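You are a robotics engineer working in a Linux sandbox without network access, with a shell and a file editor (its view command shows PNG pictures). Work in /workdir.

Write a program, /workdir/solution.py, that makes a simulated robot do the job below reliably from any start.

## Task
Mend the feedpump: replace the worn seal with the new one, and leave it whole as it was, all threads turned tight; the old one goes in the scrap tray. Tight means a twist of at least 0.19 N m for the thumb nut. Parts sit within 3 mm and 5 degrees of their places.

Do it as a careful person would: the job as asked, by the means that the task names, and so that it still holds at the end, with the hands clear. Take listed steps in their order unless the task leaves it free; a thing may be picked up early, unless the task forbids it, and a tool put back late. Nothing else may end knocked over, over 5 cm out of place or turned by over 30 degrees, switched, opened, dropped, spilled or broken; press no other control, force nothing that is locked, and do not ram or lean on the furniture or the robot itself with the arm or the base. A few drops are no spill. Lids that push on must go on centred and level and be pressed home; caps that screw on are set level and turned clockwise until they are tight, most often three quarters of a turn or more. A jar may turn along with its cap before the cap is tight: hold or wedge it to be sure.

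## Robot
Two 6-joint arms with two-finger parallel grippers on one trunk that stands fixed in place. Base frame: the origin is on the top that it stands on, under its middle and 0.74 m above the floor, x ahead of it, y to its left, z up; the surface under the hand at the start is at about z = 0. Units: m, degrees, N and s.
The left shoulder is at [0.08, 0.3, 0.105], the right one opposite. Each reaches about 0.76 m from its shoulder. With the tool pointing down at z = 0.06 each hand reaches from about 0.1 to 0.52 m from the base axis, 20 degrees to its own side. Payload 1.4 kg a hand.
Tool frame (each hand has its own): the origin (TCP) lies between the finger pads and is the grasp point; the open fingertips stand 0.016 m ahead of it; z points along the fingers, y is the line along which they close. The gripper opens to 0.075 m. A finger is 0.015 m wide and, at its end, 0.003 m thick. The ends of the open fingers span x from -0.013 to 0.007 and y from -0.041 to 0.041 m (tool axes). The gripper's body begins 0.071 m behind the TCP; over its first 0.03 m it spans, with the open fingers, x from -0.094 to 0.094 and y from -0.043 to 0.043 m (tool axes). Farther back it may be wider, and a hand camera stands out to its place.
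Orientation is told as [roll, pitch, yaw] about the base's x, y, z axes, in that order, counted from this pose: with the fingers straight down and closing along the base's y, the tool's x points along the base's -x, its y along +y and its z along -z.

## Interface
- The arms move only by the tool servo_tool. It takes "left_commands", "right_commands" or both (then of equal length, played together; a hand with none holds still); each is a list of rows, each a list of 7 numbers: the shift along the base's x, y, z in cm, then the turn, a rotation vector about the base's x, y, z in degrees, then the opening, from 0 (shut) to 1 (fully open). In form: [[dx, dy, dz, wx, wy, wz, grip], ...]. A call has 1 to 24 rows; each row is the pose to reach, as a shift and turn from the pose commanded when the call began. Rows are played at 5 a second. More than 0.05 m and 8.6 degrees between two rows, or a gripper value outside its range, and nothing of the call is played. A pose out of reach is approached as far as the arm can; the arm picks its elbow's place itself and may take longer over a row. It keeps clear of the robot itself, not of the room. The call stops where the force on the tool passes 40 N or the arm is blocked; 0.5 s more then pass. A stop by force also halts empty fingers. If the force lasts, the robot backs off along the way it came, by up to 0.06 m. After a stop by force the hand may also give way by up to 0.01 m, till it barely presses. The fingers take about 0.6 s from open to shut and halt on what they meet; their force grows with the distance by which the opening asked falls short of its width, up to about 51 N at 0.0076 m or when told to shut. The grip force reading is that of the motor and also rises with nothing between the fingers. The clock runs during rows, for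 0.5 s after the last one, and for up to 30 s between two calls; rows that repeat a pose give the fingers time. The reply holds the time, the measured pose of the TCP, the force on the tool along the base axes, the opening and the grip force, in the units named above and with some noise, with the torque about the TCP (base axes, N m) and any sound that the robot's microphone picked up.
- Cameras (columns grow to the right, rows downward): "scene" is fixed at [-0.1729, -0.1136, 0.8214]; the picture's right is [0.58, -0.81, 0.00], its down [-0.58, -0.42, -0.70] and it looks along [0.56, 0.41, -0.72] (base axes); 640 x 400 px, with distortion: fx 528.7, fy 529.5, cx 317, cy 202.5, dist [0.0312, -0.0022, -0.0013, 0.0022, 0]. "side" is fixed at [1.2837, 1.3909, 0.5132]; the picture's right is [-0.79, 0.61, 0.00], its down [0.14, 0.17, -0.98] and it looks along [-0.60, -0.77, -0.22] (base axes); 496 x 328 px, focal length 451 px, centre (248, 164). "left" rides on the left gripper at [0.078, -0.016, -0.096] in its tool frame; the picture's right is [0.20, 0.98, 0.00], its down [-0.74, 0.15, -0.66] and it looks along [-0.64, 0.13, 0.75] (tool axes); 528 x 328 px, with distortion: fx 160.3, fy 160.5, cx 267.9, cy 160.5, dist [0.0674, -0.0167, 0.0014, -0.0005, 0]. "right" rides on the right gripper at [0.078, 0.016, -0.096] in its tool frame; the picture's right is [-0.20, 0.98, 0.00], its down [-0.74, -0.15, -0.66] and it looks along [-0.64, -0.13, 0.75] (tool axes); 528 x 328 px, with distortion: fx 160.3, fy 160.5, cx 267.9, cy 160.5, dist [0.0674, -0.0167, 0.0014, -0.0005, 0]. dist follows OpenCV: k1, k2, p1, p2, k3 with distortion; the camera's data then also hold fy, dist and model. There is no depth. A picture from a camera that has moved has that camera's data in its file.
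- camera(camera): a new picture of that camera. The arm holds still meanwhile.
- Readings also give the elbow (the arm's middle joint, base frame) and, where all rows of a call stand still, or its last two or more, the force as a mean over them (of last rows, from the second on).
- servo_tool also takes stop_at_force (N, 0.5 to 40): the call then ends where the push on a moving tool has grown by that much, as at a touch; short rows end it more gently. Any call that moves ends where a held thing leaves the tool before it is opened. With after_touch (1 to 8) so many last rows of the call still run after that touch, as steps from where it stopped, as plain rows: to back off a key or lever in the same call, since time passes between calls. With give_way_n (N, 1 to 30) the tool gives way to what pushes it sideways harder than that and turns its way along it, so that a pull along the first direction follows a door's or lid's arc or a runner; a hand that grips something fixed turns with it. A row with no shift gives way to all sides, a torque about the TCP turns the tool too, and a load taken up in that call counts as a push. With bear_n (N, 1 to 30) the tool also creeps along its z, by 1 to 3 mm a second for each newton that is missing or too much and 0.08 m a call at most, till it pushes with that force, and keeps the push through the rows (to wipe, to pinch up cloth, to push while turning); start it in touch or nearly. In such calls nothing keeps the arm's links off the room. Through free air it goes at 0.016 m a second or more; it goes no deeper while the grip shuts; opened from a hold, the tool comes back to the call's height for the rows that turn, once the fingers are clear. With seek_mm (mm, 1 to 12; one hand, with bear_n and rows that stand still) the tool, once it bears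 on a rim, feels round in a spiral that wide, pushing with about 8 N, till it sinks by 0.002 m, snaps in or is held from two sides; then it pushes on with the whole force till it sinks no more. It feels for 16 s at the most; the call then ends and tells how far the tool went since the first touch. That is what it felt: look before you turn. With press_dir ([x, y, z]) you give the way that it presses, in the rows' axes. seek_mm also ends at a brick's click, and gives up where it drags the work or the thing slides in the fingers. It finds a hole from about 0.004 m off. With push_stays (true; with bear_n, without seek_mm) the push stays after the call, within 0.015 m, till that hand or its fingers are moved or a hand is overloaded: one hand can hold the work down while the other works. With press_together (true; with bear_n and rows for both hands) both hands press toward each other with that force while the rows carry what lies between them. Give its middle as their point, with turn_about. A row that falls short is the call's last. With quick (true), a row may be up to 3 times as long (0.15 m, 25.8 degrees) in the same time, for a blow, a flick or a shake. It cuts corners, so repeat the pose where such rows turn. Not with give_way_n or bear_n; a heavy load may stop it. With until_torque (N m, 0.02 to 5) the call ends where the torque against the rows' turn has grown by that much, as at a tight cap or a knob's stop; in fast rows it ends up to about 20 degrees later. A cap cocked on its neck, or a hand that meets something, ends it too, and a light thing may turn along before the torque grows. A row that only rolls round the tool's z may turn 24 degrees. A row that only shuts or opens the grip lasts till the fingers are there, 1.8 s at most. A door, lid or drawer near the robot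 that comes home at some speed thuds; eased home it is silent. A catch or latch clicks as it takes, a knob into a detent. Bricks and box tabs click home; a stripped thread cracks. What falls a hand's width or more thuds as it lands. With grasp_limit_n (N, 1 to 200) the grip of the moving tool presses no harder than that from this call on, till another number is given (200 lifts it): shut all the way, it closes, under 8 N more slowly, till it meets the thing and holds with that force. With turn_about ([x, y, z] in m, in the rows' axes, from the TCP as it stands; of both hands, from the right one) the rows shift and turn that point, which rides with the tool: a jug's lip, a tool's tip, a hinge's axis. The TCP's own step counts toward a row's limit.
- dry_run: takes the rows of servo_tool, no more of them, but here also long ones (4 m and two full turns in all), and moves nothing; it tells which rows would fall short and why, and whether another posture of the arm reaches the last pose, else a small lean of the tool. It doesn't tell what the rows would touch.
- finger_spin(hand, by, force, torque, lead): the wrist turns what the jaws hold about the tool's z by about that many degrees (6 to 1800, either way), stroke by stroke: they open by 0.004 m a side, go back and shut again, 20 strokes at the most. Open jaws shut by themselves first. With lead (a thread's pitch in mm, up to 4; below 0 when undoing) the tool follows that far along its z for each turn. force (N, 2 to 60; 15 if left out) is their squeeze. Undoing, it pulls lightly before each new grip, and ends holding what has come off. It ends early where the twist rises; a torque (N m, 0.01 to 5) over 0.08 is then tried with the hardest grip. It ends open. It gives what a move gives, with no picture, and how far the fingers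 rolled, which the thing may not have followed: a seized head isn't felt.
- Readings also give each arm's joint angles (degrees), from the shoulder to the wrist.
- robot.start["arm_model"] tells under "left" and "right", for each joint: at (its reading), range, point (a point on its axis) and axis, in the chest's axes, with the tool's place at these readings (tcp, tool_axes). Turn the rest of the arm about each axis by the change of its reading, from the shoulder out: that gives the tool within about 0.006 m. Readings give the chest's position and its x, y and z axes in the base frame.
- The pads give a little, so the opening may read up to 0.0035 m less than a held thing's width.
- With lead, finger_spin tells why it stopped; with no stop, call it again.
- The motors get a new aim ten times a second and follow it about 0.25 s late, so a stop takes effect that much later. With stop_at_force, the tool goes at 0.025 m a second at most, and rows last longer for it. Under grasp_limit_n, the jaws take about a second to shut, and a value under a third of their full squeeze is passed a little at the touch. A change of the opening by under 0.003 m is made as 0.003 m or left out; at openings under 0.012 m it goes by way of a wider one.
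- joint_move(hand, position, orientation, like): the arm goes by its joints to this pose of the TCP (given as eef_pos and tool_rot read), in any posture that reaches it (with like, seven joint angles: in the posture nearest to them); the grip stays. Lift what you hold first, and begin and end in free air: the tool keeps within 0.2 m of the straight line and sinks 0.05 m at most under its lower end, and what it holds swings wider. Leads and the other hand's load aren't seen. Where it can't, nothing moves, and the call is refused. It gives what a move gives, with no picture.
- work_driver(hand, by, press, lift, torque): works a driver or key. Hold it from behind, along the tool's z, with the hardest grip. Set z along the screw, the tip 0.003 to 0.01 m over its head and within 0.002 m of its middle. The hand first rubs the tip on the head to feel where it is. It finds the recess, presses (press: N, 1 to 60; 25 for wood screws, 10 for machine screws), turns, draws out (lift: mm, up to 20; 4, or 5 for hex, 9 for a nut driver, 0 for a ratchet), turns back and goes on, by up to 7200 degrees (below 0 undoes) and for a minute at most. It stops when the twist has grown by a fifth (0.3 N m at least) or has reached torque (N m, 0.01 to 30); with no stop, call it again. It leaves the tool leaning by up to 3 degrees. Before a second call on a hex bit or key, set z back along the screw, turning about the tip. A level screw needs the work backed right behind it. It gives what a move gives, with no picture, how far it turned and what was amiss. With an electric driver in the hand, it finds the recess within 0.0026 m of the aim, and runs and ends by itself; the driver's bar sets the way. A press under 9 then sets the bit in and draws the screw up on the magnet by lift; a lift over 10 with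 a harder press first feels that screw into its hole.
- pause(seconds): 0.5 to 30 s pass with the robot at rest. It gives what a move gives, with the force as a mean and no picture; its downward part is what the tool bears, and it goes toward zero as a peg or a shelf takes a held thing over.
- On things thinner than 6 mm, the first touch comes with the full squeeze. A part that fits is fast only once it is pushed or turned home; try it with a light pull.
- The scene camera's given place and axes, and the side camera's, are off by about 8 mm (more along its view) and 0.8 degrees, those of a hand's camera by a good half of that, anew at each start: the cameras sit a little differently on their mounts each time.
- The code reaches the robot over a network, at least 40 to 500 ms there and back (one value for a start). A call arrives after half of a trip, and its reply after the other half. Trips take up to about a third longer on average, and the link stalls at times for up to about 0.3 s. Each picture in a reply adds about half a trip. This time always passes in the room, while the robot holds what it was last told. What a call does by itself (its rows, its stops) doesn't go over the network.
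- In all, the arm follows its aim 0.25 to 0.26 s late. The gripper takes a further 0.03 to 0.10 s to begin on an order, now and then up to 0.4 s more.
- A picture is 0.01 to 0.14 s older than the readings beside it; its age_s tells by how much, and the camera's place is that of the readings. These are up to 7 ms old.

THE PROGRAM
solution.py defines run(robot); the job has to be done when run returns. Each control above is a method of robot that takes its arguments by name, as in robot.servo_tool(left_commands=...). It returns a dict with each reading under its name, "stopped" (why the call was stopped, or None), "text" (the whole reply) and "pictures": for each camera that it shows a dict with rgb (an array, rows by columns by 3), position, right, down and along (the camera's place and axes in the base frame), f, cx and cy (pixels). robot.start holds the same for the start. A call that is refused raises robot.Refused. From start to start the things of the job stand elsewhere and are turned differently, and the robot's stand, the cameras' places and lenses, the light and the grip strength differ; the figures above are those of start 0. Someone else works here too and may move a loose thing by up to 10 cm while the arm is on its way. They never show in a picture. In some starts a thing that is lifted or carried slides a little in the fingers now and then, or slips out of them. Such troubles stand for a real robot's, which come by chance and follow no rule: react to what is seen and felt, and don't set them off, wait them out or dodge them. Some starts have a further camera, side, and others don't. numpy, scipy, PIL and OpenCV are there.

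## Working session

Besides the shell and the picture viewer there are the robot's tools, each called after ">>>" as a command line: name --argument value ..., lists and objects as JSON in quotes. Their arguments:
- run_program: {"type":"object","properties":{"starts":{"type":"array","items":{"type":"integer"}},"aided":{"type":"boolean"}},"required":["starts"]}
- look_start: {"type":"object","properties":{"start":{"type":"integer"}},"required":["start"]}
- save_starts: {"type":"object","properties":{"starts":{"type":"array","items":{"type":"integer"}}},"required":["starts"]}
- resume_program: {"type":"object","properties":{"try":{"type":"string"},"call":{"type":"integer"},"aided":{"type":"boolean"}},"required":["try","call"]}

Start 0 reads:
t: 0.0
left_eef_pos: [0.3933, 0.295, 0.1475]
left_tool_rot: [-0.5, 1.5, 0.2]
left_contact_force: [0.7, -0.4, -1.3]
left_torque: [-0.03, 0.03, -0.01]
left_width: 0.075
left_finger_force: 0.1
left_joint angles: [0.5, 25.9, 0.0, 67.9, 87.7, 89.5, 0.8]
left_elbow: [0.1949, 0.299, 0.343]
right_eef_pos: [0.386, -0.2204, 0.1231]
right_tool_rot: [0.3, 1.8, 0.2]
right_contact_force: [-0.6, 0.2, -0.1]
right_torque: [-0.01, 0.03, 0.01]
right_width: 0.075
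right_finger_force: 0.1
right_joint angles: [11.8, 25.6, 0.0, 73.9, 82.2, 89.3, 11.7]
right_elbow: [0.191, -0.272, 0.343]
chest position: [0.0, 0.0001, 0.105]
chest axes: [[1.0, 0.0, 0.0], [0.0, 1.0, 0.0], [0.0, 0.0, 1.0]]
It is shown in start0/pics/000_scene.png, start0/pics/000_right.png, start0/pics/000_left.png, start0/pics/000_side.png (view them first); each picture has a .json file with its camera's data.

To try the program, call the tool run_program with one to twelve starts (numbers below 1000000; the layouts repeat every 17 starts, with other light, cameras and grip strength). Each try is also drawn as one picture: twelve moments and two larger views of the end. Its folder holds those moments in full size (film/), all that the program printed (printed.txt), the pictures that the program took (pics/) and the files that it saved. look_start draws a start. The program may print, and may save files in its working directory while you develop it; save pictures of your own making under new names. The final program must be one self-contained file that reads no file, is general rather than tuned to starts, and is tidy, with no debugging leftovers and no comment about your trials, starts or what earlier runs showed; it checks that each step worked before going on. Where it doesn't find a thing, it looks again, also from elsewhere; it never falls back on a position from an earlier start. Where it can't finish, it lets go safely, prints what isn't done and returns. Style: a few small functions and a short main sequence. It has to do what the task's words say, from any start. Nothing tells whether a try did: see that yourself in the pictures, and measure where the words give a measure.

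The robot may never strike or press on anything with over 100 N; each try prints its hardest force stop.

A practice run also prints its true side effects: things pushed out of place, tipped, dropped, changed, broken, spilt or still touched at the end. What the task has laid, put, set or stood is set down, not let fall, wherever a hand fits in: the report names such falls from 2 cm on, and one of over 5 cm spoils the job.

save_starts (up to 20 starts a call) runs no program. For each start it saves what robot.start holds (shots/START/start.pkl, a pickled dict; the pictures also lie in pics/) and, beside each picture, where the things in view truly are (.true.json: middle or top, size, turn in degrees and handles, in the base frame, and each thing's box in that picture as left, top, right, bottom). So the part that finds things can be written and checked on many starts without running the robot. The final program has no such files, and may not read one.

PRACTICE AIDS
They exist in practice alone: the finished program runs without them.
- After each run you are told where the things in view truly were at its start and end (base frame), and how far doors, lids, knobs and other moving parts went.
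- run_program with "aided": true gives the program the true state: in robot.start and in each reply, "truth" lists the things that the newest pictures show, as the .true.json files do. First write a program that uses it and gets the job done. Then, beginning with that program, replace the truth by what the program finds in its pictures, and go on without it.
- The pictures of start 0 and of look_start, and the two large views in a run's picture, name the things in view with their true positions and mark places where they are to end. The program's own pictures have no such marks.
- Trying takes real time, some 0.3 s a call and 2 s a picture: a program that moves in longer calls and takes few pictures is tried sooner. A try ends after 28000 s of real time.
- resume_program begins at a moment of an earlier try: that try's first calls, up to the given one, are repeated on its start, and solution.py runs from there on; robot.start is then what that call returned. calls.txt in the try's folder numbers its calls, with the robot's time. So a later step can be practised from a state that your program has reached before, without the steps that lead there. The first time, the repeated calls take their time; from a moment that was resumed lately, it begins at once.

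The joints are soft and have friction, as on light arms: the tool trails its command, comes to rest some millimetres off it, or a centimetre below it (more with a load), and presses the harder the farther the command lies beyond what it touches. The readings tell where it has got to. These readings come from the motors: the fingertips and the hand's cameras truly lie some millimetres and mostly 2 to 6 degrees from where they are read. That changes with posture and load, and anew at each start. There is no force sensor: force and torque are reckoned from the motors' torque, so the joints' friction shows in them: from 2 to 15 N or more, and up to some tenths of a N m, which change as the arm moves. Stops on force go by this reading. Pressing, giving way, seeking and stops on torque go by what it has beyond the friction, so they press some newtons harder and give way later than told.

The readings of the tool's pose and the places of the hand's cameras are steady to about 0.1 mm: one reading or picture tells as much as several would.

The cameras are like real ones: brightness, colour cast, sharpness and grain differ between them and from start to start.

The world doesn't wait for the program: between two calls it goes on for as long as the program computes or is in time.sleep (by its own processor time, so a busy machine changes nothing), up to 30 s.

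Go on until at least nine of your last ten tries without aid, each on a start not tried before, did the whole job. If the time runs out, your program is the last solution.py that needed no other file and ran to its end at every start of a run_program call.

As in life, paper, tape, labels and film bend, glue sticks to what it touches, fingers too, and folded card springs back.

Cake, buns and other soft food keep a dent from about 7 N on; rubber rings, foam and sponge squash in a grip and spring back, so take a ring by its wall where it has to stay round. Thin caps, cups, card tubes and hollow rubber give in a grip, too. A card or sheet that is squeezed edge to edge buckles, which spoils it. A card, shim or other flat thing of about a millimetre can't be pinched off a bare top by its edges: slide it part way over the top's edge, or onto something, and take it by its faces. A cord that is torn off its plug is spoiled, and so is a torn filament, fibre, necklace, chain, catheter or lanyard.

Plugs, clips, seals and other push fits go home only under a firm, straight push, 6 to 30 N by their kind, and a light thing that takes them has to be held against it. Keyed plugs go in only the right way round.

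```bash
cd /workdir; ls -laR . | head -50; cat start0/pics/*.json; nproc; free -g; python3 -c "import cv2, scipy, numpy; print(cv2.__version__, scipy.__version__, numpy.__version__)"
```

```text
.:
total 16
drwxr-xr-x  4 agent agent 4096 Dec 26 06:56 .
drwxr-xr-x 22 root  root  4096 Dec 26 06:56 ..
drwxr-xr-x  2 agent agent 4096 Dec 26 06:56 pics
drwxr-xr-x  3 agent agent 4096 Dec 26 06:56 start0

./pics:
total 8
drwxr-xr-x 2 agent agent 4096 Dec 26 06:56 .
drwxr-xr-x 4 agent agent 4096 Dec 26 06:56 ..

./start0:
total 12
drwxr-xr-x 3 agent agent 4096 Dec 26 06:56 .
drwxr-xr-x 4 agent agent 4096 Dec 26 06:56 ..
drwxr-xr-x 2 agent agent 4096 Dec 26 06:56 pics

./start0/pics:
total 1012
drwxr-xr-x 2 agent agent   4096 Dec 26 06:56 .
drwxr-xr-x 3 agent agent   4096 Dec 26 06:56 ..
-rw-r--r-- 1 agent agent    276 Jan  1  1970 000_left.json
-rw-r--r-- 1 agent agent 272441 Jan  1  1970 000_left.png
-rw-r--r-- 1 agent agent    280 Jan  1  1970 000_right.json
-rw-r--r-- 1 agent agent 175994 Jan  1  1970 000_right.png
-rw-r--r-- 1 agent agent    277 Jan  1  1970 000_scene.json
-rw-r--r-- 1 agent agent 308763 Jan  1  1970 000_scene.png
-rw-r--r-- 1 agent agent    198 Jan  1  1970 000_side.json
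-rw-r--r-- 1 agent agent 247610 Jan  1  1970 000_side.png
{"position": [0.3176, 0.2803, 0.246], "right": [-0.2078, 0.9782, -0.0041], "down": [0.7544, 0.163, 0.6359], "along": [0.6226, 0.1291, -0.7717], "f": 160.3, "cx": 267.9, "cy": 160.5, "fy": 160.5, "dist": [0.0674, -0.0167, 0.0014, -0.0005, 0], "model": "radial", "age_s": 0.086}{"position": [0.3112, -0.2037, 0.2222], "right": [0.1996, 0.9799, -0.0005], "down": [0.7588, -0.1543, 0.6328], "along": [0.6199, -0.1268, -0.7743], "f": 160.3, "cx": 267.9, "cy": 160.5, "fy": 160.5, "dist": [0.0674, -0.0167, 0.0014, -0.0005, 0], "model": "radial", "age_s": 0.084}{"position": [-0.1729, -0.1136, 0.8214], "right": [0.5844, -0.8115, 0.0], "down": [-0.5832, -0.42, -0.6953], "along": [0.5642, 0.4064, -0.7187], "f": 528.7, "cx": 317.0, "cy": 202.5, "fy": 529.5, "dist": [0.0312, -0.0022, -0.0013, 0.0022, 0], "model": "radial", "age_s": 0.087}{"position": [1.2837, 1.3909, 0.5132], "right": [-0.7898, 0.6133, 0.0], "down": [0.1354, 0.1744, -0.9753], "along": [-0.5982, -0.7703, -0.2208], "f": 450.6, "cx": 248.0, "cy": 164.0, "age_s": 0.073}2
               total        used        free      shared  buff/cache   available
Mem:               3           0           3           0           0           3
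Swap:              0           0           0
4.12.0 1.16.1 2.3.5
```

View /workdir/start0/pics/000_scene.png

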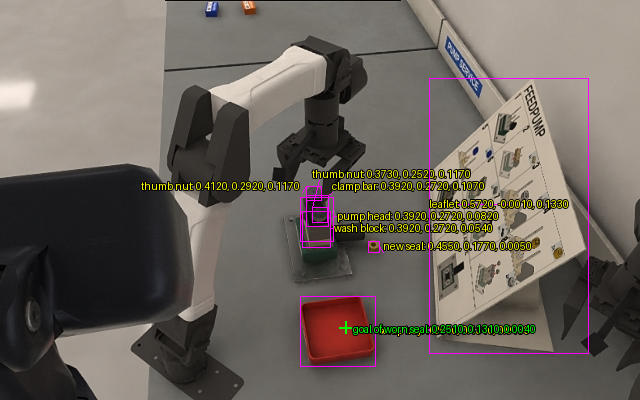

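View /workdir/start0/pics/000_right.png

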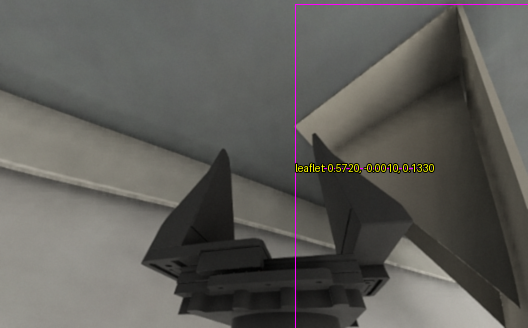

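View /workdir/start0/pics/000_left.png

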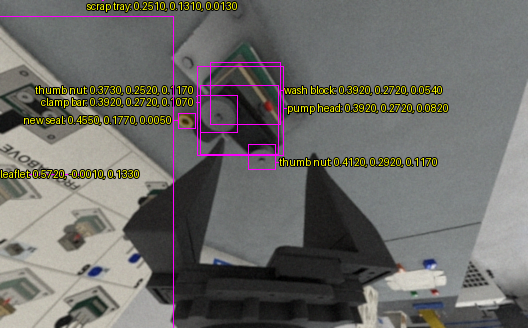

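View /workdir/start0/pics/000_side.png

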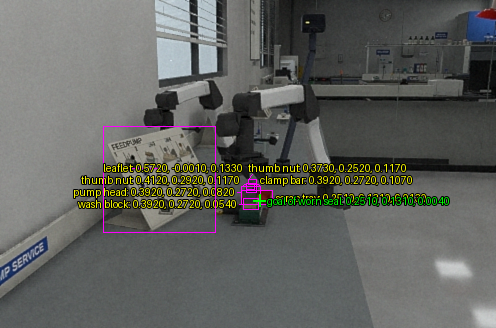

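>>> save_starts --starts '[0,1,2,3,4,5,6,7,8,9,10,11,12,13,14,15,16]'

```text
shots/0: start.pkl, pics/000_scene.true.json, pics/000_right.true.json, pics/000_left.true.json, pics/000_side.true.json
shots/1: start.pkl, pics/000_scene.true.json, pics/000_right.true.json, pics/000_left.true.json, pics/000_side.true.json
shots/2: start.pkl, pics/000_scene.true.json, pics/000_right.true.json, pics/000_left.true.json, pics/000_side.true.json
shots/3: start.pkl, pics/000_scene.true.json, pics/000_right.true.json, pics/000_left.true.json, pics/000_side.true.json
shots/4: start.pkl, pics/000_scene.true.json, pics/000_right.true.json, pics/000_left.true.json, pics/000_side.true.json
shots/5: start.pkl, pics/000_scene.true.json, pics/000_right.true.json, pics/000_left.true.json, pics/000_side.true.json
shots/6: start.pkl, pics/000_scene.true.json, pics/000_right.true.json, pics/000_left.true.json, pics/000_side.true.json
shots/7: start.pkl, pics/000_scene.true.json, pics/000_right.true.json, pics/000_left.true.json, pics/000_side.true.json
shots/8: start.pkl, pics/000_scene.true.json, pics/000_right.true.json, pics/000_left.true.json, pics/000_side.true.json
shots/9: start.pkl, pics/000_scene.true.json, pics/000_right.true.json, pics/000_left.true.json, pics/000_side.true.json
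shots/10: start.pkl, pics/000_scene.true.json, pics/000_right.true.json, pics/000_left.true.json, pics/000_side.true.json
shots/11: start.pkl, pics/000_scene.true.json, pics/000_right.true.json, pics/000_left.true.json, pics/000_side.true.json
shots/12: start.pkl, pics/000_scene.true.json, pics/000_right.true.json, pics/000_left.true.json, pics/000_side.true.json
shots/13: start.pkl, pics/000_scene.true.json, pics/000_right.true.json, pics/000_left.true.json, pics/000_side.true.json
shots/14: start.pkl, pics/000_scene.true.json, pics/000_right.true.json, pics/000_left.true.json, pics/000_side.true.json
shots/15: start.pkl, pics/000_scene.true.json, pics/000_right.true.json, pics/000_left.true.json, pics/000_side.true.json
shots/16: start.pkl, pics/000_scene.true.json, pics/000_right.true.json, pics/000_left.true.json, pics/000_side.true.json
```

```bash
cd /workdir; ls -R shots/0 shots/1; cat shots/0/pics/000_scene.true.json; echo; python3 -c "
import pickle
s=pickle.load(open('shots/0/start.pkl','rb'))
for k,v in s.items():
    if k=='pictures':
        for c,p in v.items(): print(c,{a:(b if a!='rgb' else b.shape) for a,b in p.items()})
    else: print(k,':',v)
"
```

```text
shots/0:
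pics
start.pkl

shots/0/pics:
000_left.json
000_left.png
000_left.true.json
000_right.json
000_right.png
000_right.true.json
000_scene.json
000_scene.png
000_scene.true.json
000_side.json
000_side.png
000_side.true.json

shots/1:
pics
start.pkl

shots/1/pics:
000_left.json
000_left.png
000_left.true.json
000_right.json
000_right.png
000_right.true.json
000_scene.json
000_scene.png
000_scene.true.json
000_side.json
000_side.png
000_side.true.json
{"time_s": 0.0, "things": [{"name": "wash block", "centre": [0.392, 0.272, 0.054], "size": [0.078, 0.04, 0.016], "yaw": -135.0, "tilt": 0, "foot_top_z": [0.046, 0.062], "box": [302, 211, 330, 247]}, {"name": "new seal", "centre": [0.455, 0.177, 0.005], "size": [0.021, 0.021, 0.01], "yaw": 20.0, "tilt": 0, "foot_top_z": [0.0, 0.01], "box": [368, 241, 379, 252]}, {"name": "pump head", "centre": [0.392, 0.272, 0.082], "size": [0.078, 0.062, 0.04], "yaw": -135.0, "tilt": 0, "foot_top_z": [0.062, 0.102], "box": [300, 197, 333, 241]}, {"name": "clamp bar", "centre": [0.392, 0.272, 0.107], "size": [0.078, 0.026, 0.009], "yaw": -135.0, "tilt": 0, "foot_top_z": [0.102, 0.111], "box": [306, 195, 328, 226]}, {"name": "thumb nut", "centre": [0.412, 0.292, 0.117], "size": [0.026, 0.026, 0.013], "yaw": -135.0, "tilt": 0, "foot_top_z": [0.111, 0.124], "box": [306, 186, 321, 200]}, {"name": "thumb nut", "centre": [0.373, 0.252, 0.117], "size": [0.026, 0.026, 0.013], "yaw": -135.0, "tilt": 0, "foot_top_z": [0.111, 0.124], "box": [312, 207, 327, 222]}, {"name": "pmp scrap", "top": [0.251, 0.131, 0.004], "size": [0.104, 0.104], "yaw": -135.0}, {"name": "scrap tray", "centre": [0.251, 0.131, 0.013], "size": [0.11, 0.11, 0.025], "yaw": -135.0, "tilt": 0, "foot_top_z": [0.0, 0.025], "box": [300, 296, 375, 366]}, {"name": "leaflet", "centre": [0.572, -0.001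, 0.133], "size": [0.42, 0.193, 0.265], "yaw": -152.0, "tilt": 0, "foot_top_z": [0.0, 0.265], "box": [429, 78, 588, 353]}]}
stopped : None
text : t: 0.0
left_eef_pos: [0.3933, 0.295, 0.1475]
left_tool_rot: [-0.5, 1.5, 0.2]
left_contact_force: [0.7, -0.4, -1.3]
left_torque: [-0.03, 0.03, -0.01]
left_width: 0.075
left_finger_force: 0.1
left_joint angles: [0.5, 25.9, 0.0, 67.9, 87.7, 89.5, 0.8]
left_elbow: [0.1949, 0.299, 0.343]
right_eef_pos: [0.386, -0.2204, 0.1231]
right_tool_rot: [0.3, 1.8, 0.2]
right_contact_force: [-0.6, 0.2, -0.1]
right_torque: [-0.01, 0.03, 0.01]
right_width: 0.075
right_finger_force: 0.1
right_joint angles: [11.8, 25.6, 0.0, 73.9, 82.2, 89.3, 11.7]
right_elbow: [0.191, -0.272, 0.343]
chest position: [0.0, 0.0001, 0.105]
chest axes: [[1.0, 0.0, 0.0], [0.0, 1.0, 0.0], [0.0, 0.0, 1.0]]
t : 0.0
left_eef_pos : [0.3933, 0.295, 0.1475]
left_tool_rot : [-0.5, 1.5, 0.2]
left_contact_force : [0.7, -0.4, -1.3]
left_torque : [-0.03, 0.03, -0.01]
left_width : 0.075
left_finger_force : 0.1
left_joint angles : [0.5, 25.9, 0.0, 67.9, 87.7, 89.5, 0.8]
left_elbow : [0.1949, 0.299, 0.343]
right_eef_pos : [0.386, -0.2204, 0.1231]
right_tool_rot : [0.3, 1.8, 0.2]
right_contact_force : [-0.6, 0.2, -0.1]
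right_torque : [-0.01, 0.03, 0.01]
right_width : 0.075
right_finger_force : 0.1
right_joint angles : [11.8, 25.6, 0.0, 73.9, 82.2, 89.3, 11.7]
right_elbow : [0.191, -0.272, 0.343]
chest position : [0.0, 0.0001, 0.105]
chest axes : [[1.0, 0.0, 0.0], [0.0, 1.0, 0.0], [0.0, 0.0, 1.0]]
scene {'position': array([-0.1729, -0.1136,  0.8214]), 'right': array([ 0.5844, -0.8115,  0.    ]), 'down': array([-0.5832, -0.42  , -0.6953]), 'along': array([ 0.5642,  0.4064, -0.7187]), 'f': 528.7, 'cx': 317.0, 'cy': 202.5, 'fy': 529.5, 'dist': array([ 0.0312, -0.0022, -0.0013,  0.0022,  0.    ]), 'model': 'radial', 'age_s': 0.087, 'rgb': (400, 640, 3)}
right {'position': array([ 0.3112, -0.2037,  0.2222]), 'right': array([ 1.996e-01,  9.799e-01, -5.000e-04]), 'down': array([ 0.7588, -0.1543,  0.6328]), 'along': array([ 0.6199, -0.1268, -0.7743]), 'f': 160.3, 'cx': 267.9, 'cy': 160.5, 'fy': 160.5, 'dist': array([ 0.0674, -0.0167,  0.0014, -0.0005,  0.    ]), 'model': 'radial', 'age_s': 0.084, 'rgb': (328, 528, 3)}
left {'position': array([0.3176, 0.2803, 0.246 ]), 'right': array([-0.2078,  0.9782, -0.0041]), 'down': array([0.7544, 0.163 , 0.6359]), 'along': array([ 0.6226,  0.1291, -0.7717]), 'f': 160.3, 'cx': 267.9, 'cy': 160.5, 'fy': 160.5, 'dist': array([ 0.0674, -0.0167,  0.0014, -0.0005,  0.    ]), 'model': 'radial', 'age_s': 0.086, 'rgb': (328, 528, 3)}
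side {'position': array([1.2837, 1.3909, 0.5132]), 'right': array([-0.7898,  0.6133,  0.    ]), 'down': array([ 0.1354,  0.1744, -0.9753]), 'along': array([-0.5982, -0.7703, -0.2208]), 'f': 450.6, 'cx': 248.0, 'cy': 164.0, 'age_s': 0.073, 'rgb': (328, 496, 3)}
arm_model : {'left': {'at': [0.51, 25.87, 0.0, 67.89, 87.74, 89.46, 0.76], 'range': [[-148.0, 173.0], [-88.0, 118.0], [0.0, 0.0], [2.0, 175.0], [-88.0, 88.0], [2.0, 178.0], [-118.0, 118.0]], 'point': [[0.06, 0.3, -0.0409], [0.08, 0.2998, 0.0], [0.08, 0.2998, 0.0], [0.1952, 0.2988, 0.2376], [0.4436, 0.2966, 0.2814], [0.4811, 0.2963, 0.2064], [0.4407, 0.2963, 0.1721]], 'axis': [[0.0, 0.0, -1.0], [0.0089, 1.0, 0.0], [0.0, 0.0, 0.0], [0.0089, 1.0, 0.0], [0.0089, 1.0, 0.0], [0.9996, -0.0089, -0.0262], [0.0262, 0.0092, 0.9996]], 'slides': [False, False, False, False, False, False, False], 'tcp': [0.3933, 0.2949, 0.0424], 'tool_axes': [[-0.9996, -0.0043, 0.0263], [-0.0046, 0.9999, -0.0091], [-0.0262, -0.0092, -0.9996]]}, 'right': {'at': [11.84, 25.61, 0.0, 73.88, 82.21, 89.32, 11.67], 'range': [[-148.0, 173.0], [-88.0, 118.0], [0.0, 0.0], [2.0, 175.0], [-88.0, 88.0], [2.0, 178.0], [-118.0, 118.0]], 'point': [[0.06, -0.3, -0.0409], [0.0796, -0.2959, 0.0], [0.0796, -0.2959, 0.0], [0.1913, -0.2725, 0.2381], [0.4374, -0.2209, 0.2569], [0.474, -0.2133, 0.1818], [0.4342, -0.2212, 0.1477]], 'axis': [[0.0, 0.0, 1.0], [-0.2051, 0.9787, 0.0], [0.0, 0.0, 0.0], [-0.2051, 0.9787, 0.0], [-0.2051, 0.9787, 0.0], [-0.9783, -0.205, 0.0295], [-0.0313, 0.0056, -0.9995]], 'slides': [False, False, False, False, False, False, False], 'tcp': [0.3861, -0.2205, 0.0181], 'tool_axes': [[-0.9995, -0.0029, 0.0313], [-0.0027, 1.0, 0.0057], [-0.0313, 0.0056, -0.9995]]}}
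```

```bash
cd /workdir; mkdir -p tmp; cat > mont.py <<'EOF'
import sys, cv2, numpy as np
def mont(files, cols, out, scale=1.0):
    ims=[cv2.imread(f) if isinstance(f,str) else f for f in files]
    h=max(i.shape[0] for i in ims); w=max(i.shape[1] for i in ims)
    rows=(len(ims)+cols-1)//cols
    M=np.zeros((rows*h,cols*w,3),np.uint8)
    for k,i in enumerate(ims):
        M[k//cols*h:k//cols*h+i.shape[0],k%cols*w:k%cols*w+i.shape[1]]=i
    if scale!=1: M=cv2.resize(M,None,fx=scale,fy=scale,interpolation=cv2.INTER_CUBIC if scale>1 else cv2.INTER_AREA)
    cv2.imwrite(out,M)
if __name__=='__main__':
    mont(sys.argv[4:],int(sys.argv[2]),sys.argv[1],float(sys.argv[3]))
EOF
python3 mont.py tmp/a.png 3 1 $(for i in 0 1 2 3 4 5 6 7 8; do echo shots/$i/pics/000_scene.png; done)
python3 mont.py tmp/b.png 3 1 $(for i in 9 10 11 12 13 14 15 16; do echo shots/$i/pics/000_scene.png; done)
python3 - <<'EOF'
import json,glob,pickle
for i in range(17):
    T={}
    for f in glob.glob(f'shots/{i}/pics/*.true.json'):
        for t in json.load(open(f))['things']:
            T[(t['name'],tuple(t.get('centre',t.get('top'))))]=t
    s=pickle.load(open(f'shots/{i}/start.pkl','rb'))
    print(i, list(s['pictures']), s['left_eef_pos'], s['right_eef_pos'], s['pictures']['scene']['position'])
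    for k,t in sorted(T.items()):
        print('   ',k,t['size'],t['yaw'])
EOF
```

```text
0 ['scene', 'right', 'left', 'side'] [0.3933, 0.295, 0.1475] [0.386, -0.2204, 0.1231] [-0.1729 -0.1136  0.8214]
    ('clamp bar', (0.392, 0.272, 0.107)) [0.078, 0.026, 0.009] -135.0
    ('leaflet', (0.572, -0.001, 0.133)) [0.42, 0.193, 0.265] -152.0
    ('new seal', (0.455, 0.177, 0.005)) [0.021, 0.021, 0.01] 20.0
    ('pmp scrap', (0.251, 0.131, 0.004)) [0.104, 0.104] -135.0
    ('pump head', (0.392, 0.272, 0.082)) [0.078, 0.062, 0.04] -135.0
    ('scrap tray', (0.251, 0.131, 0.013)) [0.11, 0.11, 0.025] -135.0
    ('thumb nut', (0.373, 0.252, 0.117)) [0.026, 0.026, 0.013] -135.0
    ('thumb nut', (0.412, 0.292, 0.117)) [0.026, 0.026, 0.013] -135.0
    ('wash block', (0.392, 0.272, 0.054)) [0.078, 0.04, 0.016] -135.0
1 ['scene', 'right', 'left', 'side'] [0.3975, 0.2949, 0.1193] [0.3078, -0.2953, 0.1264] [-0.7603  0.1739  0.881 ]
    ('clamp bar', (0.322, 0.202, 0.107)) [0.078, 0.026, 0.009] -135.0
    ('leaflet', (0.526, -0.042, 0.133)) [0.42, 0.193, 0.265] -144.0
    ('new seal', (0.398, 0.379, 0.005)) [0.021, 0.021, 0.01] -47.0
    ('pmp scrap', (0.18, 0.06, 0.004)) [0.104, 0.104] -135.0
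    ('pump head', (0.322, 0.202, 0.082)) [0.078, 0.062, 0.04] -135.0
    ('scrap tray', (0.18, 0.06, 0.013)) [0.11, 0.11, 0.025] -135.0
    ('thumb nut', (0.302, 0.182, 0.117)) [0.026, 0.026, 0.013] -135.0
    ('thumb nut', (0.342, 0.221, 0.117)) [0.026, 0.026, 0.013] -135.0
    ('wash block', (0.322, 0.202, 0.054)) [0.078, 0.04, 0.016] -135.0
2 ['scene', 'right', 'left', 'side'] [0.3992, 0.295, 0.1215] [0.3069, -0.2949, 0.1254] [-0.1805 -0.1558  0.9147]
    ('clamp bar', (0.322, 0.202, 0.107)) [0.078, 0.026, 0.009] -135.0
    ('leaflet', (0.591, -0.003, 0.133)) [0.42, 0.193, 0.265] -122.0
    ('new seal', (0.343, 0.349, 0.005)) [0.021, 0.021, 0.01] 82.0
    ('pmp scrap', (0.18, 0.06, 0.004)) [0.104, 0.104] -135.0
    ('pump head', (0.322, 0.202, 0.082)) [0.078, 0.062, 0.04] -135.0
    ('scrap tray', (0.18, 0.06, 0.013)) [0.11, 0.11, 0.025] -135.0
    ('thumb nut', (0.302, 0.182, 0.117)) [0.026, 0.026, 0.013] -135.0
    ('thumb nut', (0.342, 0.221, 0.117)) [0.026, 0.026, 0.013] -135.0
    ('wash block', (0.322, 0.202, 0.054)) [0.078, 0.04, 0.016] -135.0
3 ['scene', 'right', 'left', 'side'] [0.3982, 0.2991, 0.1259] [0.3885, -0.2203, 0.1211] [-0.6213  0.2569  0.9183]
    ('clamp bar', (0.357, 0.237, 0.107)) [0.078, 0.026, 0.009] -135.0
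    ('leaflet', (0.595, 0.077, 0.133)) [0.42, 0.193, 0.265] -146.0
    ('new seal', (0.437, 0.362, 0.005)) [0.021, 0.021, 0.01] 142.0
    ('pmp scrap', (0.216, 0.095, 0.004)) [0.104, 0.104] -135.0
    ('pump head', (0.357, 0.237, 0.082)) [0.078, 0.062, 0.04] -135.0
    ('scrap tray', (0.216, 0.095, 0.013)) [0.11, 0.11, 0.025] -135.0
    ('thumb nut', (0.337, 0.217, 0.117)) [0.026, 0.026, 0.013] -135.0
    ('thumb nut', (0.377, 0.257, 0.117)) [0.026, 0.026, 0.013] -135.0
    ('wash block', (0.357, 0.237, 0.054)) [0.078, 0.04, 0.016] -135.0
4 ['scene', 'right', 'left', 'side'] [0.3988, 0.295, 0.1203] [0.3069, -0.2949, 0.1252] [-0.6066 -0.0789  0.9865]
    ('clamp bar', (0.322, 0.202, 0.107)) [0.078, 0.026, 0.009] -135.0
    ('leaflet', (0.532, -0.002, 0.133)) [0.42, 0.193, 0.265] -138.0
    ('new seal', (0.478, 0.231, 0.005)) [0.021, 0.021, 0.01] 175.0
    ('pmp scrap', (0.18, 0.06, 0.004)) [0.104, 0.104] -135.0
    ('pump head', (0.322, 0.202, 0.082)) [0.078, 0.062, 0.04] -135.0
    ('scrap tray', (0.18, 0.06, 0.013)) [0.11, 0.11, 0.025] -135.0
    ('thumb nut', (0.302, 0.182, 0.117)) [0.026, 0.026, 0.013] -135.0
    ('thumb nut', (0.342, 0.221, 0.117)) [0.026, 0.026, 0.013] -135.0
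    ('wash block', (0.322, 0.202, 0.054)) [0.078, 0.04, 0.016] -135.0
5 ['scene', 'right', 'left', 'side'] [0.3979, 0.2948, 0.1277] [0.3858, -0.2206, 0.1318] [-0.4893  0.1048  1.0347]
    ('clamp bar', (0.322, 0.202, 0.107)) [0.078, 0.026, 0.009] -135.0
    ('leaflet', (0.506, -0.03, 0.133)) [0.42, 0.193, 0.265] -145.0
    ('new seal', (0.423, 0.25, 0.005)) [0.021, 0.021, 0.01] 78.0
    ('pmp scrap', (0.18, 0.06, 0.004)) [0.104, 0.104] -135.0
    ('pump head', (0.322, 0.202, 0.082)) [0.078, 0.062, 0.04] -135.0
    ('scrap tray', (0.18, 0.06, 0.013)) [0.11, 0.11, 0.025] -135.0
    ('thumb nut', (0.302, 0.182, 0.117)) [0.026, 0.026, 0.013] -135.0
    ('thumb nut', (0.342, 0.221, 0.117)) [0.026, 0.026, 0.013] -135.0
    ('wash block', (0.322, 0.202, 0.054)) [0.078, 0.04, 0.016] -135.0
6 ['scene', 'right', 'left', 'side'] [0.3995, 0.2939, 0.126] [0.3888, -0.22, 0.1211] [-0.3669  0.1717  0.7476]
    ('clamp bar', (0.392, 0.272, 0.107)) [0.078, 0.026, 0.009] -135.0
    ('leaflet', (0.71, 0.053, 0.133)) [0.42, 0.193, 0.265] -132.0
    ('new seal', (0.29, 0.298, 0.005)) [0.021, 0.021, 0.01] 59.0
    ('pmp scrap', (0.251, 0.131, 0.004)) [0.104, 0.104] -135.0
    ('pump head', (0.392, 0.272, 0.082)) [0.078, 0.062, 0.04] -135.0
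    ('scrap tray', (0.251, 0.131, 0.013)) [0.11, 0.11, 0.025] -135.0
    ('thumb nut', (0.373, 0.252, 0.117)) [0.026, 0.026, 0.013] -135.0
    ('thumb nut', (0.412, 0.292, 0.117)) [0.026, 0.026, 0.013] -135.0
    ('wash block', (0.392, 0.272, 0.054)) [0.078, 0.04, 0.016] -135.0
7 ['scene', 'right', 'left', 'side'] [0.3972, 0.2946, 0.1149] [0.3883, -0.2203, 0.1208] [0.4137 0.7398 0.8442]
    ('clamp bar', (0.322, 0.202, 0.107)) [0.078, 0.026, 0.009] -135.0
    ('leaflet', (0.634, 0.029, 0.133)) [0.42, 0.193, 0.265] -140.0
    ('new seal', (0.237, 0.152, 0.005)) [0.021, 0.021, 0.01] -180.0
    ('pmp scrap', (0.18, 0.06, 0.004)) [0.104, 0.104] -135.0
    ('pump head', (0.322, 0.202, 0.082)) [0.078, 0.062, 0.04] -135.0
    ('scrap tray', (0.18, 0.06, 0.013)) [0.11, 0.11, 0.025] -135.0
    ('thumb nut', (0.302, 0.182, 0.117)) [0.026, 0.026, 0.013] -135.0
    ('thumb nut', (0.342, 0.221, 0.117)) [0.026, 0.026, 0.013] -135.0
    ('wash block', (0.322, 0.202, 0.054)) [0.078, 0.04, 0.016] -135.0
8 ['scene', 'right', 'left', 'side'] [0.397, 0.2971, 0.1281] [0.2988, -0.2425, 0.1277] [-0.3041 -0.216   0.7905]
    ('clamp bar', (0.357, 0.308, 0.107)) [0.078, 0.026, 0.009] -135.0
    ('leaflet', (0.504, 0.001, 0.133)) [0.42, 0.193, 0.265] -127.0
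    ('new seal', (0.314, 0.423, 0.005)) [0.021, 0.021, 0.01] -97.0
    ('pmp scrap', (0.216, 0.166, 0.004)) [0.104, 0.104] -135.0
    ('pump head', (0.357, 0.308, 0.082)) [0.078, 0.062, 0.04] -135.0
    ('scrap tray', (0.216, 0.166, 0.013)) [0.11, 0.11, 0.025] -135.0
    ('thumb nut', (0.337, 0.288, 0.117)) [0.026, 0.026, 0.013] -135.0
    ('thumb nut', (0.377, 0.327, 0.117)) [0.026, 0.026, 0.013] -135.0
    ('wash block', (0.357, 0.308, 0.054)) [0.078, 0.04, 0.016] -135.0
9 ['scene', 'right', 'left', 'side'] [0.3994, 0.2948, 0.114] [0.3065, -0.2956, 0.1256] [-0.3401  0.0521  0.7768]
    ('clamp bar', (0.322, 0.202, 0.107)) [0.078, 0.026, 0.009] -135.0
    ('leaflet', (0.552, -0.043, 0.133)) [0.42, 0.193, 0.265] -145.0
    ('new seal', (0.485, 0.246, 0.005)) [0.021, 0.021, 0.01] -46.0
    ('pmp scrap', (0.18, 0.06, 0.004)) [0.104, 0.104] -135.0
    ('pump head', (0.322, 0.202, 0.082)) [0.078, 0.062, 0.04] -135.0
    ('scrap tray', (0.18, 0.06, 0.013)) [0.11, 0.11, 0.025] -135.0
    ('thumb nut', (0.302, 0.182, 0.117)) [0.026, 0.026, 0.013] -135.0
    ('thumb nut', (0.342, 0.221, 0.117)) [0.026, 0.026, 0.013] -135.0
    ('wash block', (0.322, 0.202, 0.054)) [0.078, 0.04, 0.016] -135.0
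10 ['scene', 'right', 'left', 'side'] [0.3984, 0.2946, 0.1229] [0.3004, -0.2404, 0.123] [0.0696 0.8781 0.7488]
    ('clamp bar', (0.322, 0.343, 0.106)) [0.078, 0.026, 0.009] -135.0
    ('leaflet', (0.44, 0.111, 0.133)) [0.42, 0.193, 0.265] -116.0
    ('new seal', (0.251, 0.38, 0.005)) [0.021, 0.021, 0.01] -42.0
    ('pmp scrap', (0.18, 0.202, 0.004)) [0.104, 0.104] -135.0
    ('pump head', (0.322, 0.343, 0.082)) [0.078, 0.062, 0.04] -135.0
    ('scrap tray', (0.18, 0.202, 0.013)) [0.11, 0.11, 0.025] -135.0
    ('thumb nut', (0.302, 0.323, 0.117)) [0.026, 0.026, 0.013] -135.0
    ('thumb nut', (0.342, 0.363, 0.117)) [0.026, 0.026, 0.013] -135.0
    ('wash block', (0.322, 0.343, 0.054)) [0.078, 0.04, 0.016] -135.0
11 ['scene', 'right', 'left', 'side'] [0.3992, 0.2975, 0.1259] [0.3068, -0.2952, 0.1255] [-0.3463 -0.2208  0.7029]
    ('clamp bar', (0.357, 0.237, 0.107)) [0.078, 0.026, 0.009] -135.0
    ('leaflet', (0.504, -0.015, 0.133)) [0.42, 0.193, 0.265] -115.0
    ('new seal', (0.506, 0.493, 0.005)) [0.021, 0.021, 0.01] -143.0
    ('pmp scrap', (0.216, 0.095, 0.004)) [0.104, 0.104] -135.0
    ('pump head', (0.357, 0.237, 0.082)) [0.078, 0.062, 0.04] -135.0
    ('scrap tray', (0.216, 0.095, 0.013)) [0.11, 0.11, 0.025] -135.0
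    ('thumb nut', (0.337, 0.217, 0.117)) [0.026, 0.026, 0.013] -135.0
    ('thumb nut', (0.377, 0.257, 0.117)) [0.026, 0.026, 0.013] -135.0
    ('wash block', (0.357, 0.237, 0.054)) [0.078, 0.04, 0.016] -135.0
12 ['scene', 'right', 'left', 'side'] [0.3061, 0.2951, 0.125] [0.3881, -0.22, 0.1205] [-0.4805  0.2433  0.678 ]
    ('clamp bar', (0.357, 0.237, 0.107)) [0.078, 0.026, 0.009] -135.0
    ('leaflet', (0.69, 0.022, 0.133)) [0.42, 0.193, 0.265] -134.0
    ('new seal', (0.338, 0.457, 0.005)) [0.021, 0.021, 0.01] 29.0
    ('pmp scrap', (0.216, 0.095, 0.004)) [0.104, 0.104] -135.0
    ('pump head', (0.357, 0.237, 0.082)) [0.078, 0.062, 0.04] -135.0
    ('scrap tray', (0.216, 0.095, 0.013)) [0.11, 0.11, 0.025] -135.0
    ('thumb nut', (0.337, 0.217, 0.117)) [0.026, 0.026, 0.013] -135.0
    ('thumb nut', (0.377, 0.257, 0.117)) [0.026, 0.026, 0.013] -135.0
    ('wash block', (0.357, 0.237, 0.054)) [0.078, 0.04, 0.016] -135.0
13 ['scene', 'right', 'left', 'side'] [0.398, 0.2947, 0.1251] [0.3065, -0.2949, 0.1259] [-0.2693 -0.1196  0.8047]
    ('clamp bar', (0.322, 0.202, 0.107)) [0.078, 0.026, 0.009] -135.0
    ('leaflet', (0.587, -0.019, 0.133)) [0.42, 0.193, 0.265] -122.0
    ('new seal', (0.395, 0.182, 0.005)) [0.021, 0.021, 0.01] -101.0
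    ('pmp scrap', (0.18, 0.06, 0.004)) [0.104, 0.104] -135.0
    ('pump head', (0.322, 0.202, 0.082)) [0.078, 0.062, 0.04] -135.0
    ('scrap tray', (0.18, 0.06, 0.013)) [0.11, 0.11, 0.025] -135.0
    ('thumb nut', (0.302, 0.182, 0.117)) [0.026, 0.026, 0.013] -135.0
    ('thumb nut', (0.342, 0.221, 0.117)) [0.026, 0.026, 0.013] -135.0
    ('wash block', (0.322, 0.202, 0.054)) [0.078, 0.04, 0.016] -135.0
14 ['scene', 'right', 'left', 'side'] [0.3986, 0.2947, 0.1254] [0.3072, -0.2947, 0.1302] [-0.3417 -0.1284  0.7265]
    ('clamp bar', (0.286, 0.166, 0.107)) [0.078, 0.026, 0.009] -135.0
    ('leaflet', (0.628, -0.026, 0.133)) [0.42, 0.193, 0.265] -134.0
    ('new seal', (0.475, 0.177, 0.005)) [0.021, 0.021, 0.01] 85.0
    ('pmp scrap', (0.145, 0.025, 0.004)) [0.104, 0.104] -135.0
    ('pump head', (0.286, 0.166, 0.082)) [0.078, 0.062, 0.04] -135.0
    ('scrap tray', (0.145, 0.025, 0.013)) [0.11, 0.11, 0.025] -135.0
    ('thumb nut', (0.267, 0.146, 0.117)) [0.026, 0.026, 0.013] -135.0
    ('thumb nut', (0.306, 0.186, 0.117)) [0.026, 0.026, 0.013] -135.0
    ('wash block', (0.286, 0.166, 0.054)) [0.078, 0.04, 0.016] -135.0
15 ['scene', 'right', 'left', 'side'] [0.3967, 0.2954, 0.1149] [0.3982, -0.2951, 0.1205] [-0.063   0.4155  0.863 ]
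    ('clamp bar', (0.235, -0.08, 0.107)) [0.078, 0.026, 0.009] -90.0
    ('leaflet', (0.564, -0.105, 0.133)) [0.42, 0.193, 0.265] -80.0
    ('new seal', (0.222, 0.154, 0.005)) [0.021, 0.021, 0.01] -41.0
    ('pmp scrap', (0.235, -0.28, 0.004)) [0.104, 0.104] -90.0
    ('pump head', (0.235, -0.08, 0.082)) [0.078, 0.062, 0.04] -90.0
    ('scrap tray', (0.235, -0.28, 0.013)) [0.11, 0.11, 0.025] -90.0
    ('thumb nut', (0.235, -0.108, 0.117)) [0.026, 0.026, 0.013] -90.0
    ('thumb nut', (0.235, -0.052, 0.117)) [0.026, 0.026, 0.013] -90.0
    ('wash block', (0.235, -0.08, 0.054)) [0.078, 0.04, 0.016] -90.0
16 ['scene', 'right', 'left', 'side'] [0.3963, 0.2946, 0.1362] [0.3897, -0.2197, 0.1204] [-0.3173  0.1512  0.7313]
    ('clamp bar', (0.357, 0.237, 0.107)) [0.078, 0.026, 0.009] -135.0
    ('leaflet', (0.554, 0.082, 0.133)) [0.42, 0.193, 0.265] -144.0
    ('new seal', (0.434, 0.341, 0.005)) [0.021, 0.021, 0.01] -32.0
    ('pmp scrap', (0.216, 0.095, 0.004)) [0.104, 0.104] -135.0
    ('pump head', (0.357, 0.237, 0.082)) [0.078, 0.062, 0.04] -135.0
    ('scrap tray', (0.216, 0.095, 0.013)) [0.11, 0.11, 0.025] -135.0
    ('thumb nut', (0.337, 0.217, 0.117)) [0.026, 0.026, 0.013] -135.0
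    ('thumb nut', (0.377, 0.257, 0.117)) [0.026, 0.026, 0.013] -135.0
    ('wash block', (0.357, 0.237, 0.054)) [0.078, 0.04, 0.016] -135.0
```

View /workdir/tmp/a.png

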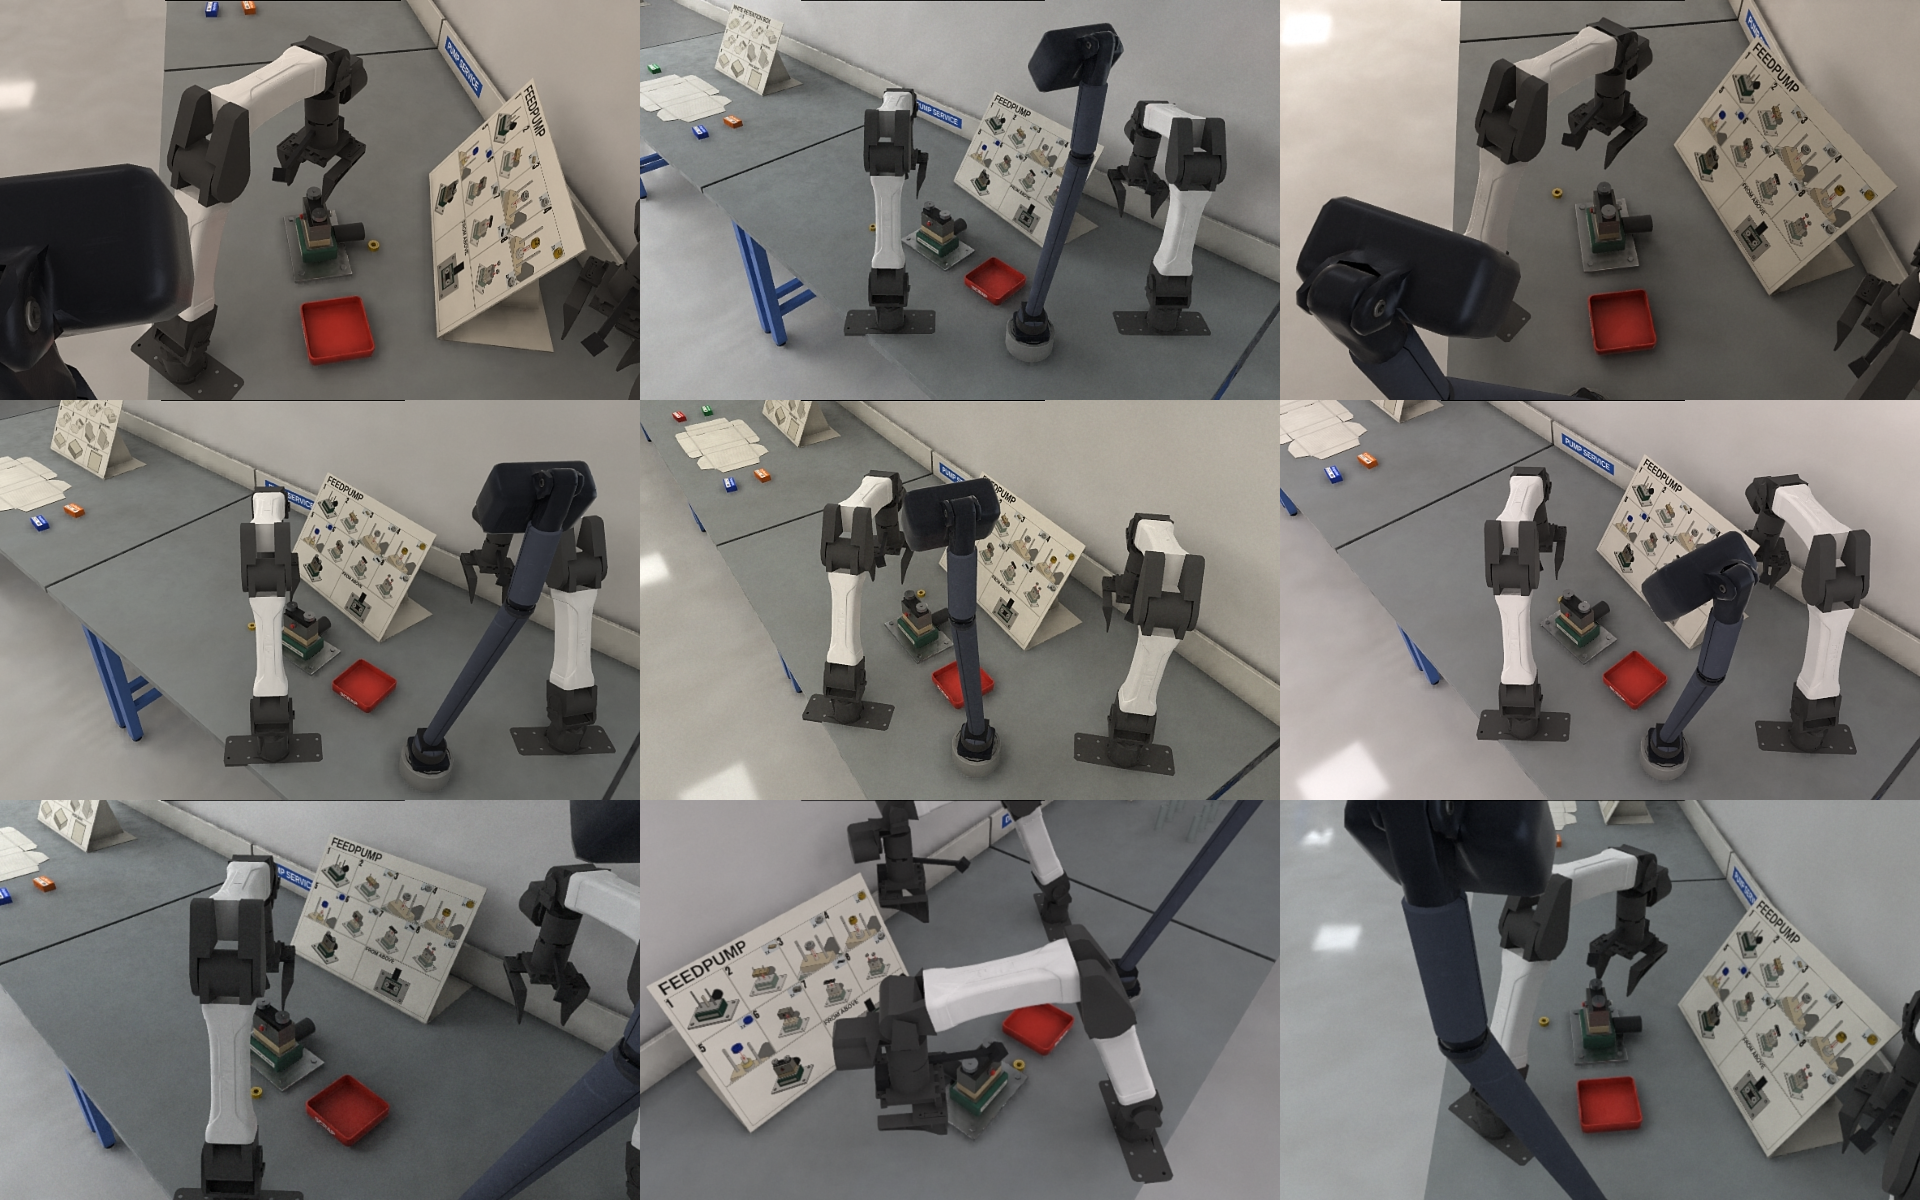

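View /workdir/tmp/b.png

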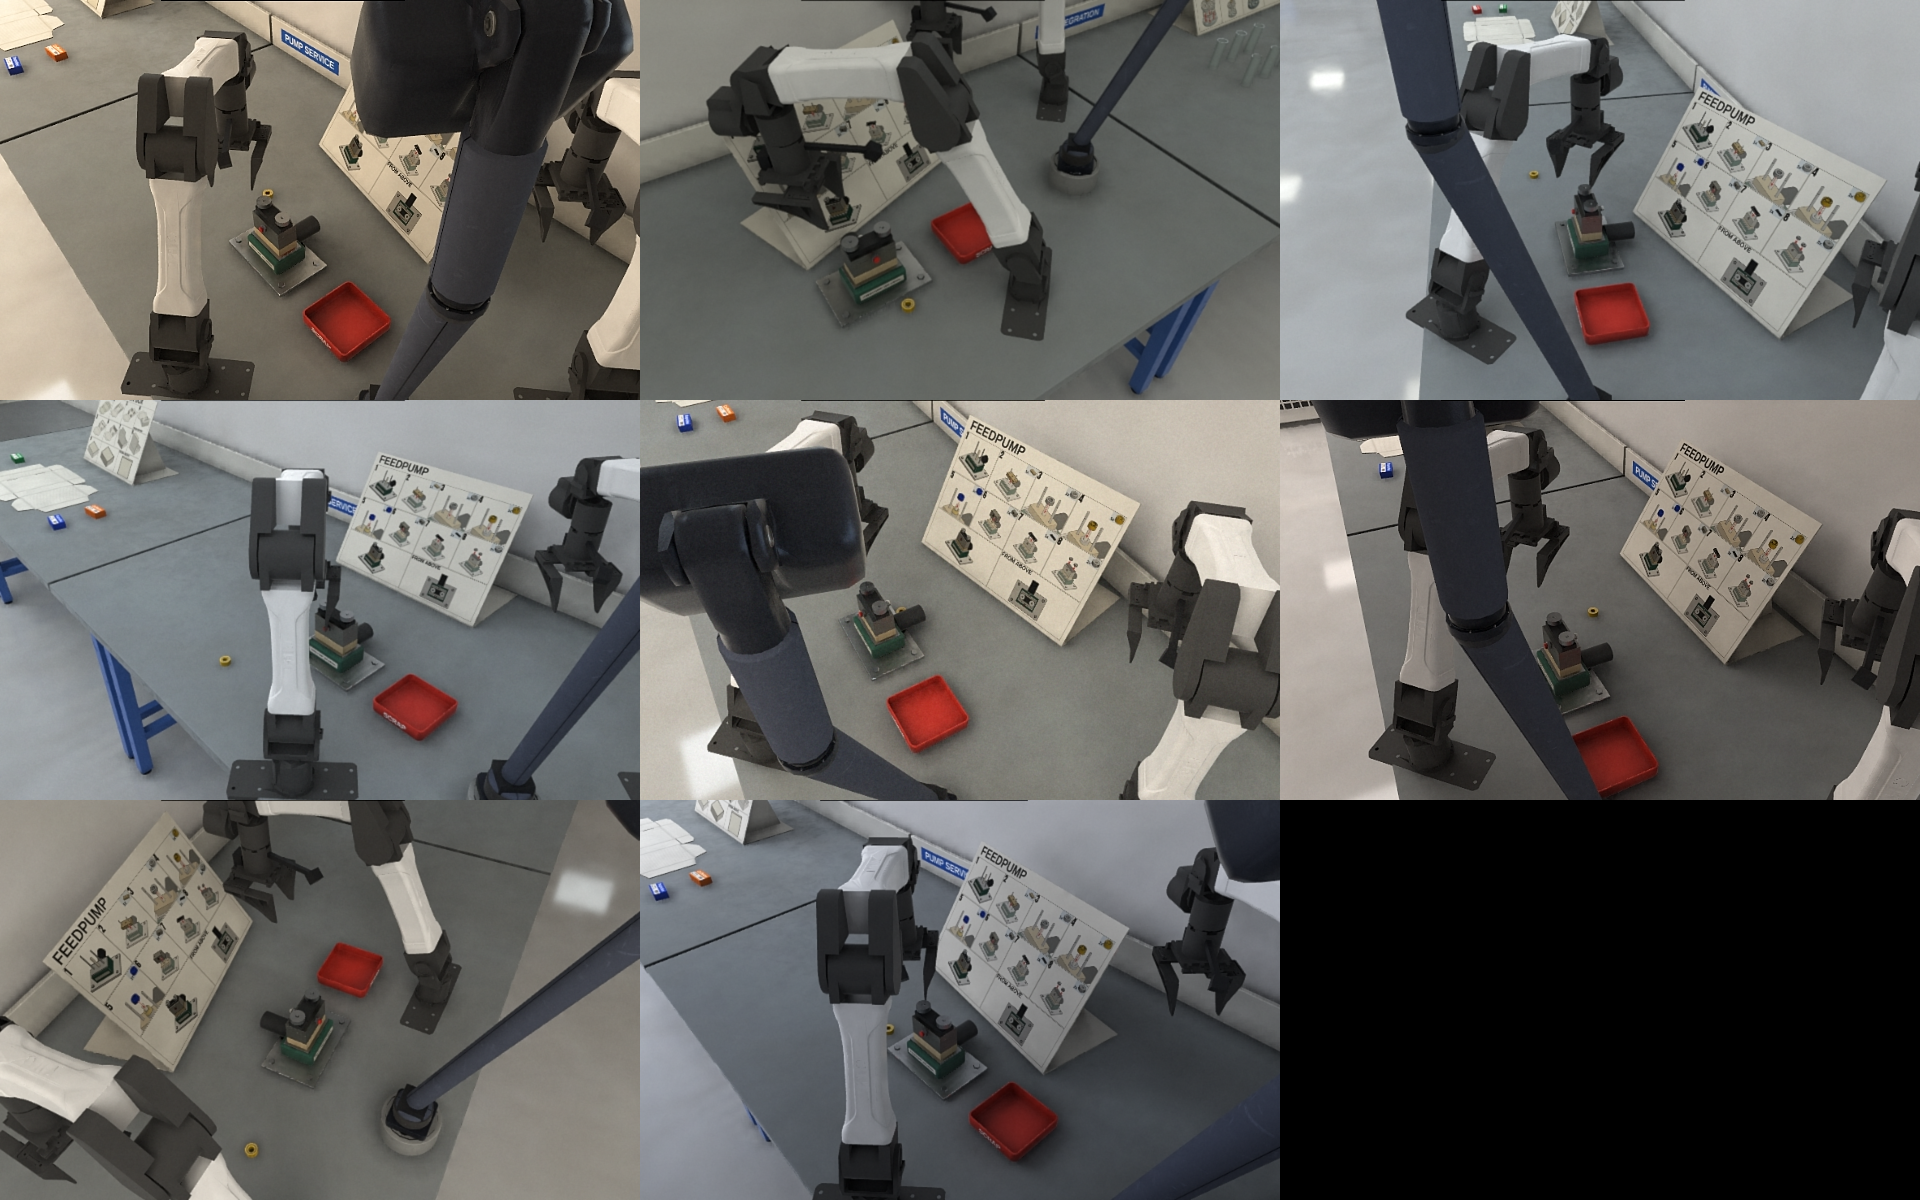

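```bash
cd /workdir; python3 - <<'EOF'
import cv2
from mont import mont
a=cv2.imread('shots/13/pics/000_scene.png')[10:250,270:520]
b=cv2.imread('shots/7/pics/000_scene.png')[60:300,0:280]
mont([cv2.resize(x,None,fx=3.5,fy=3.5,interpolation=cv2.INTER_LANCZOS4) for x in (a,b)],2,'tmp/a.png')
EOF
python3 mont.py tmp/b.png 3 1.2 $(for i in 0 1 3 6 8 10 12 15 16; do echo shots/$i/pics/000_left.png; done)
```

```text
(no output)
```

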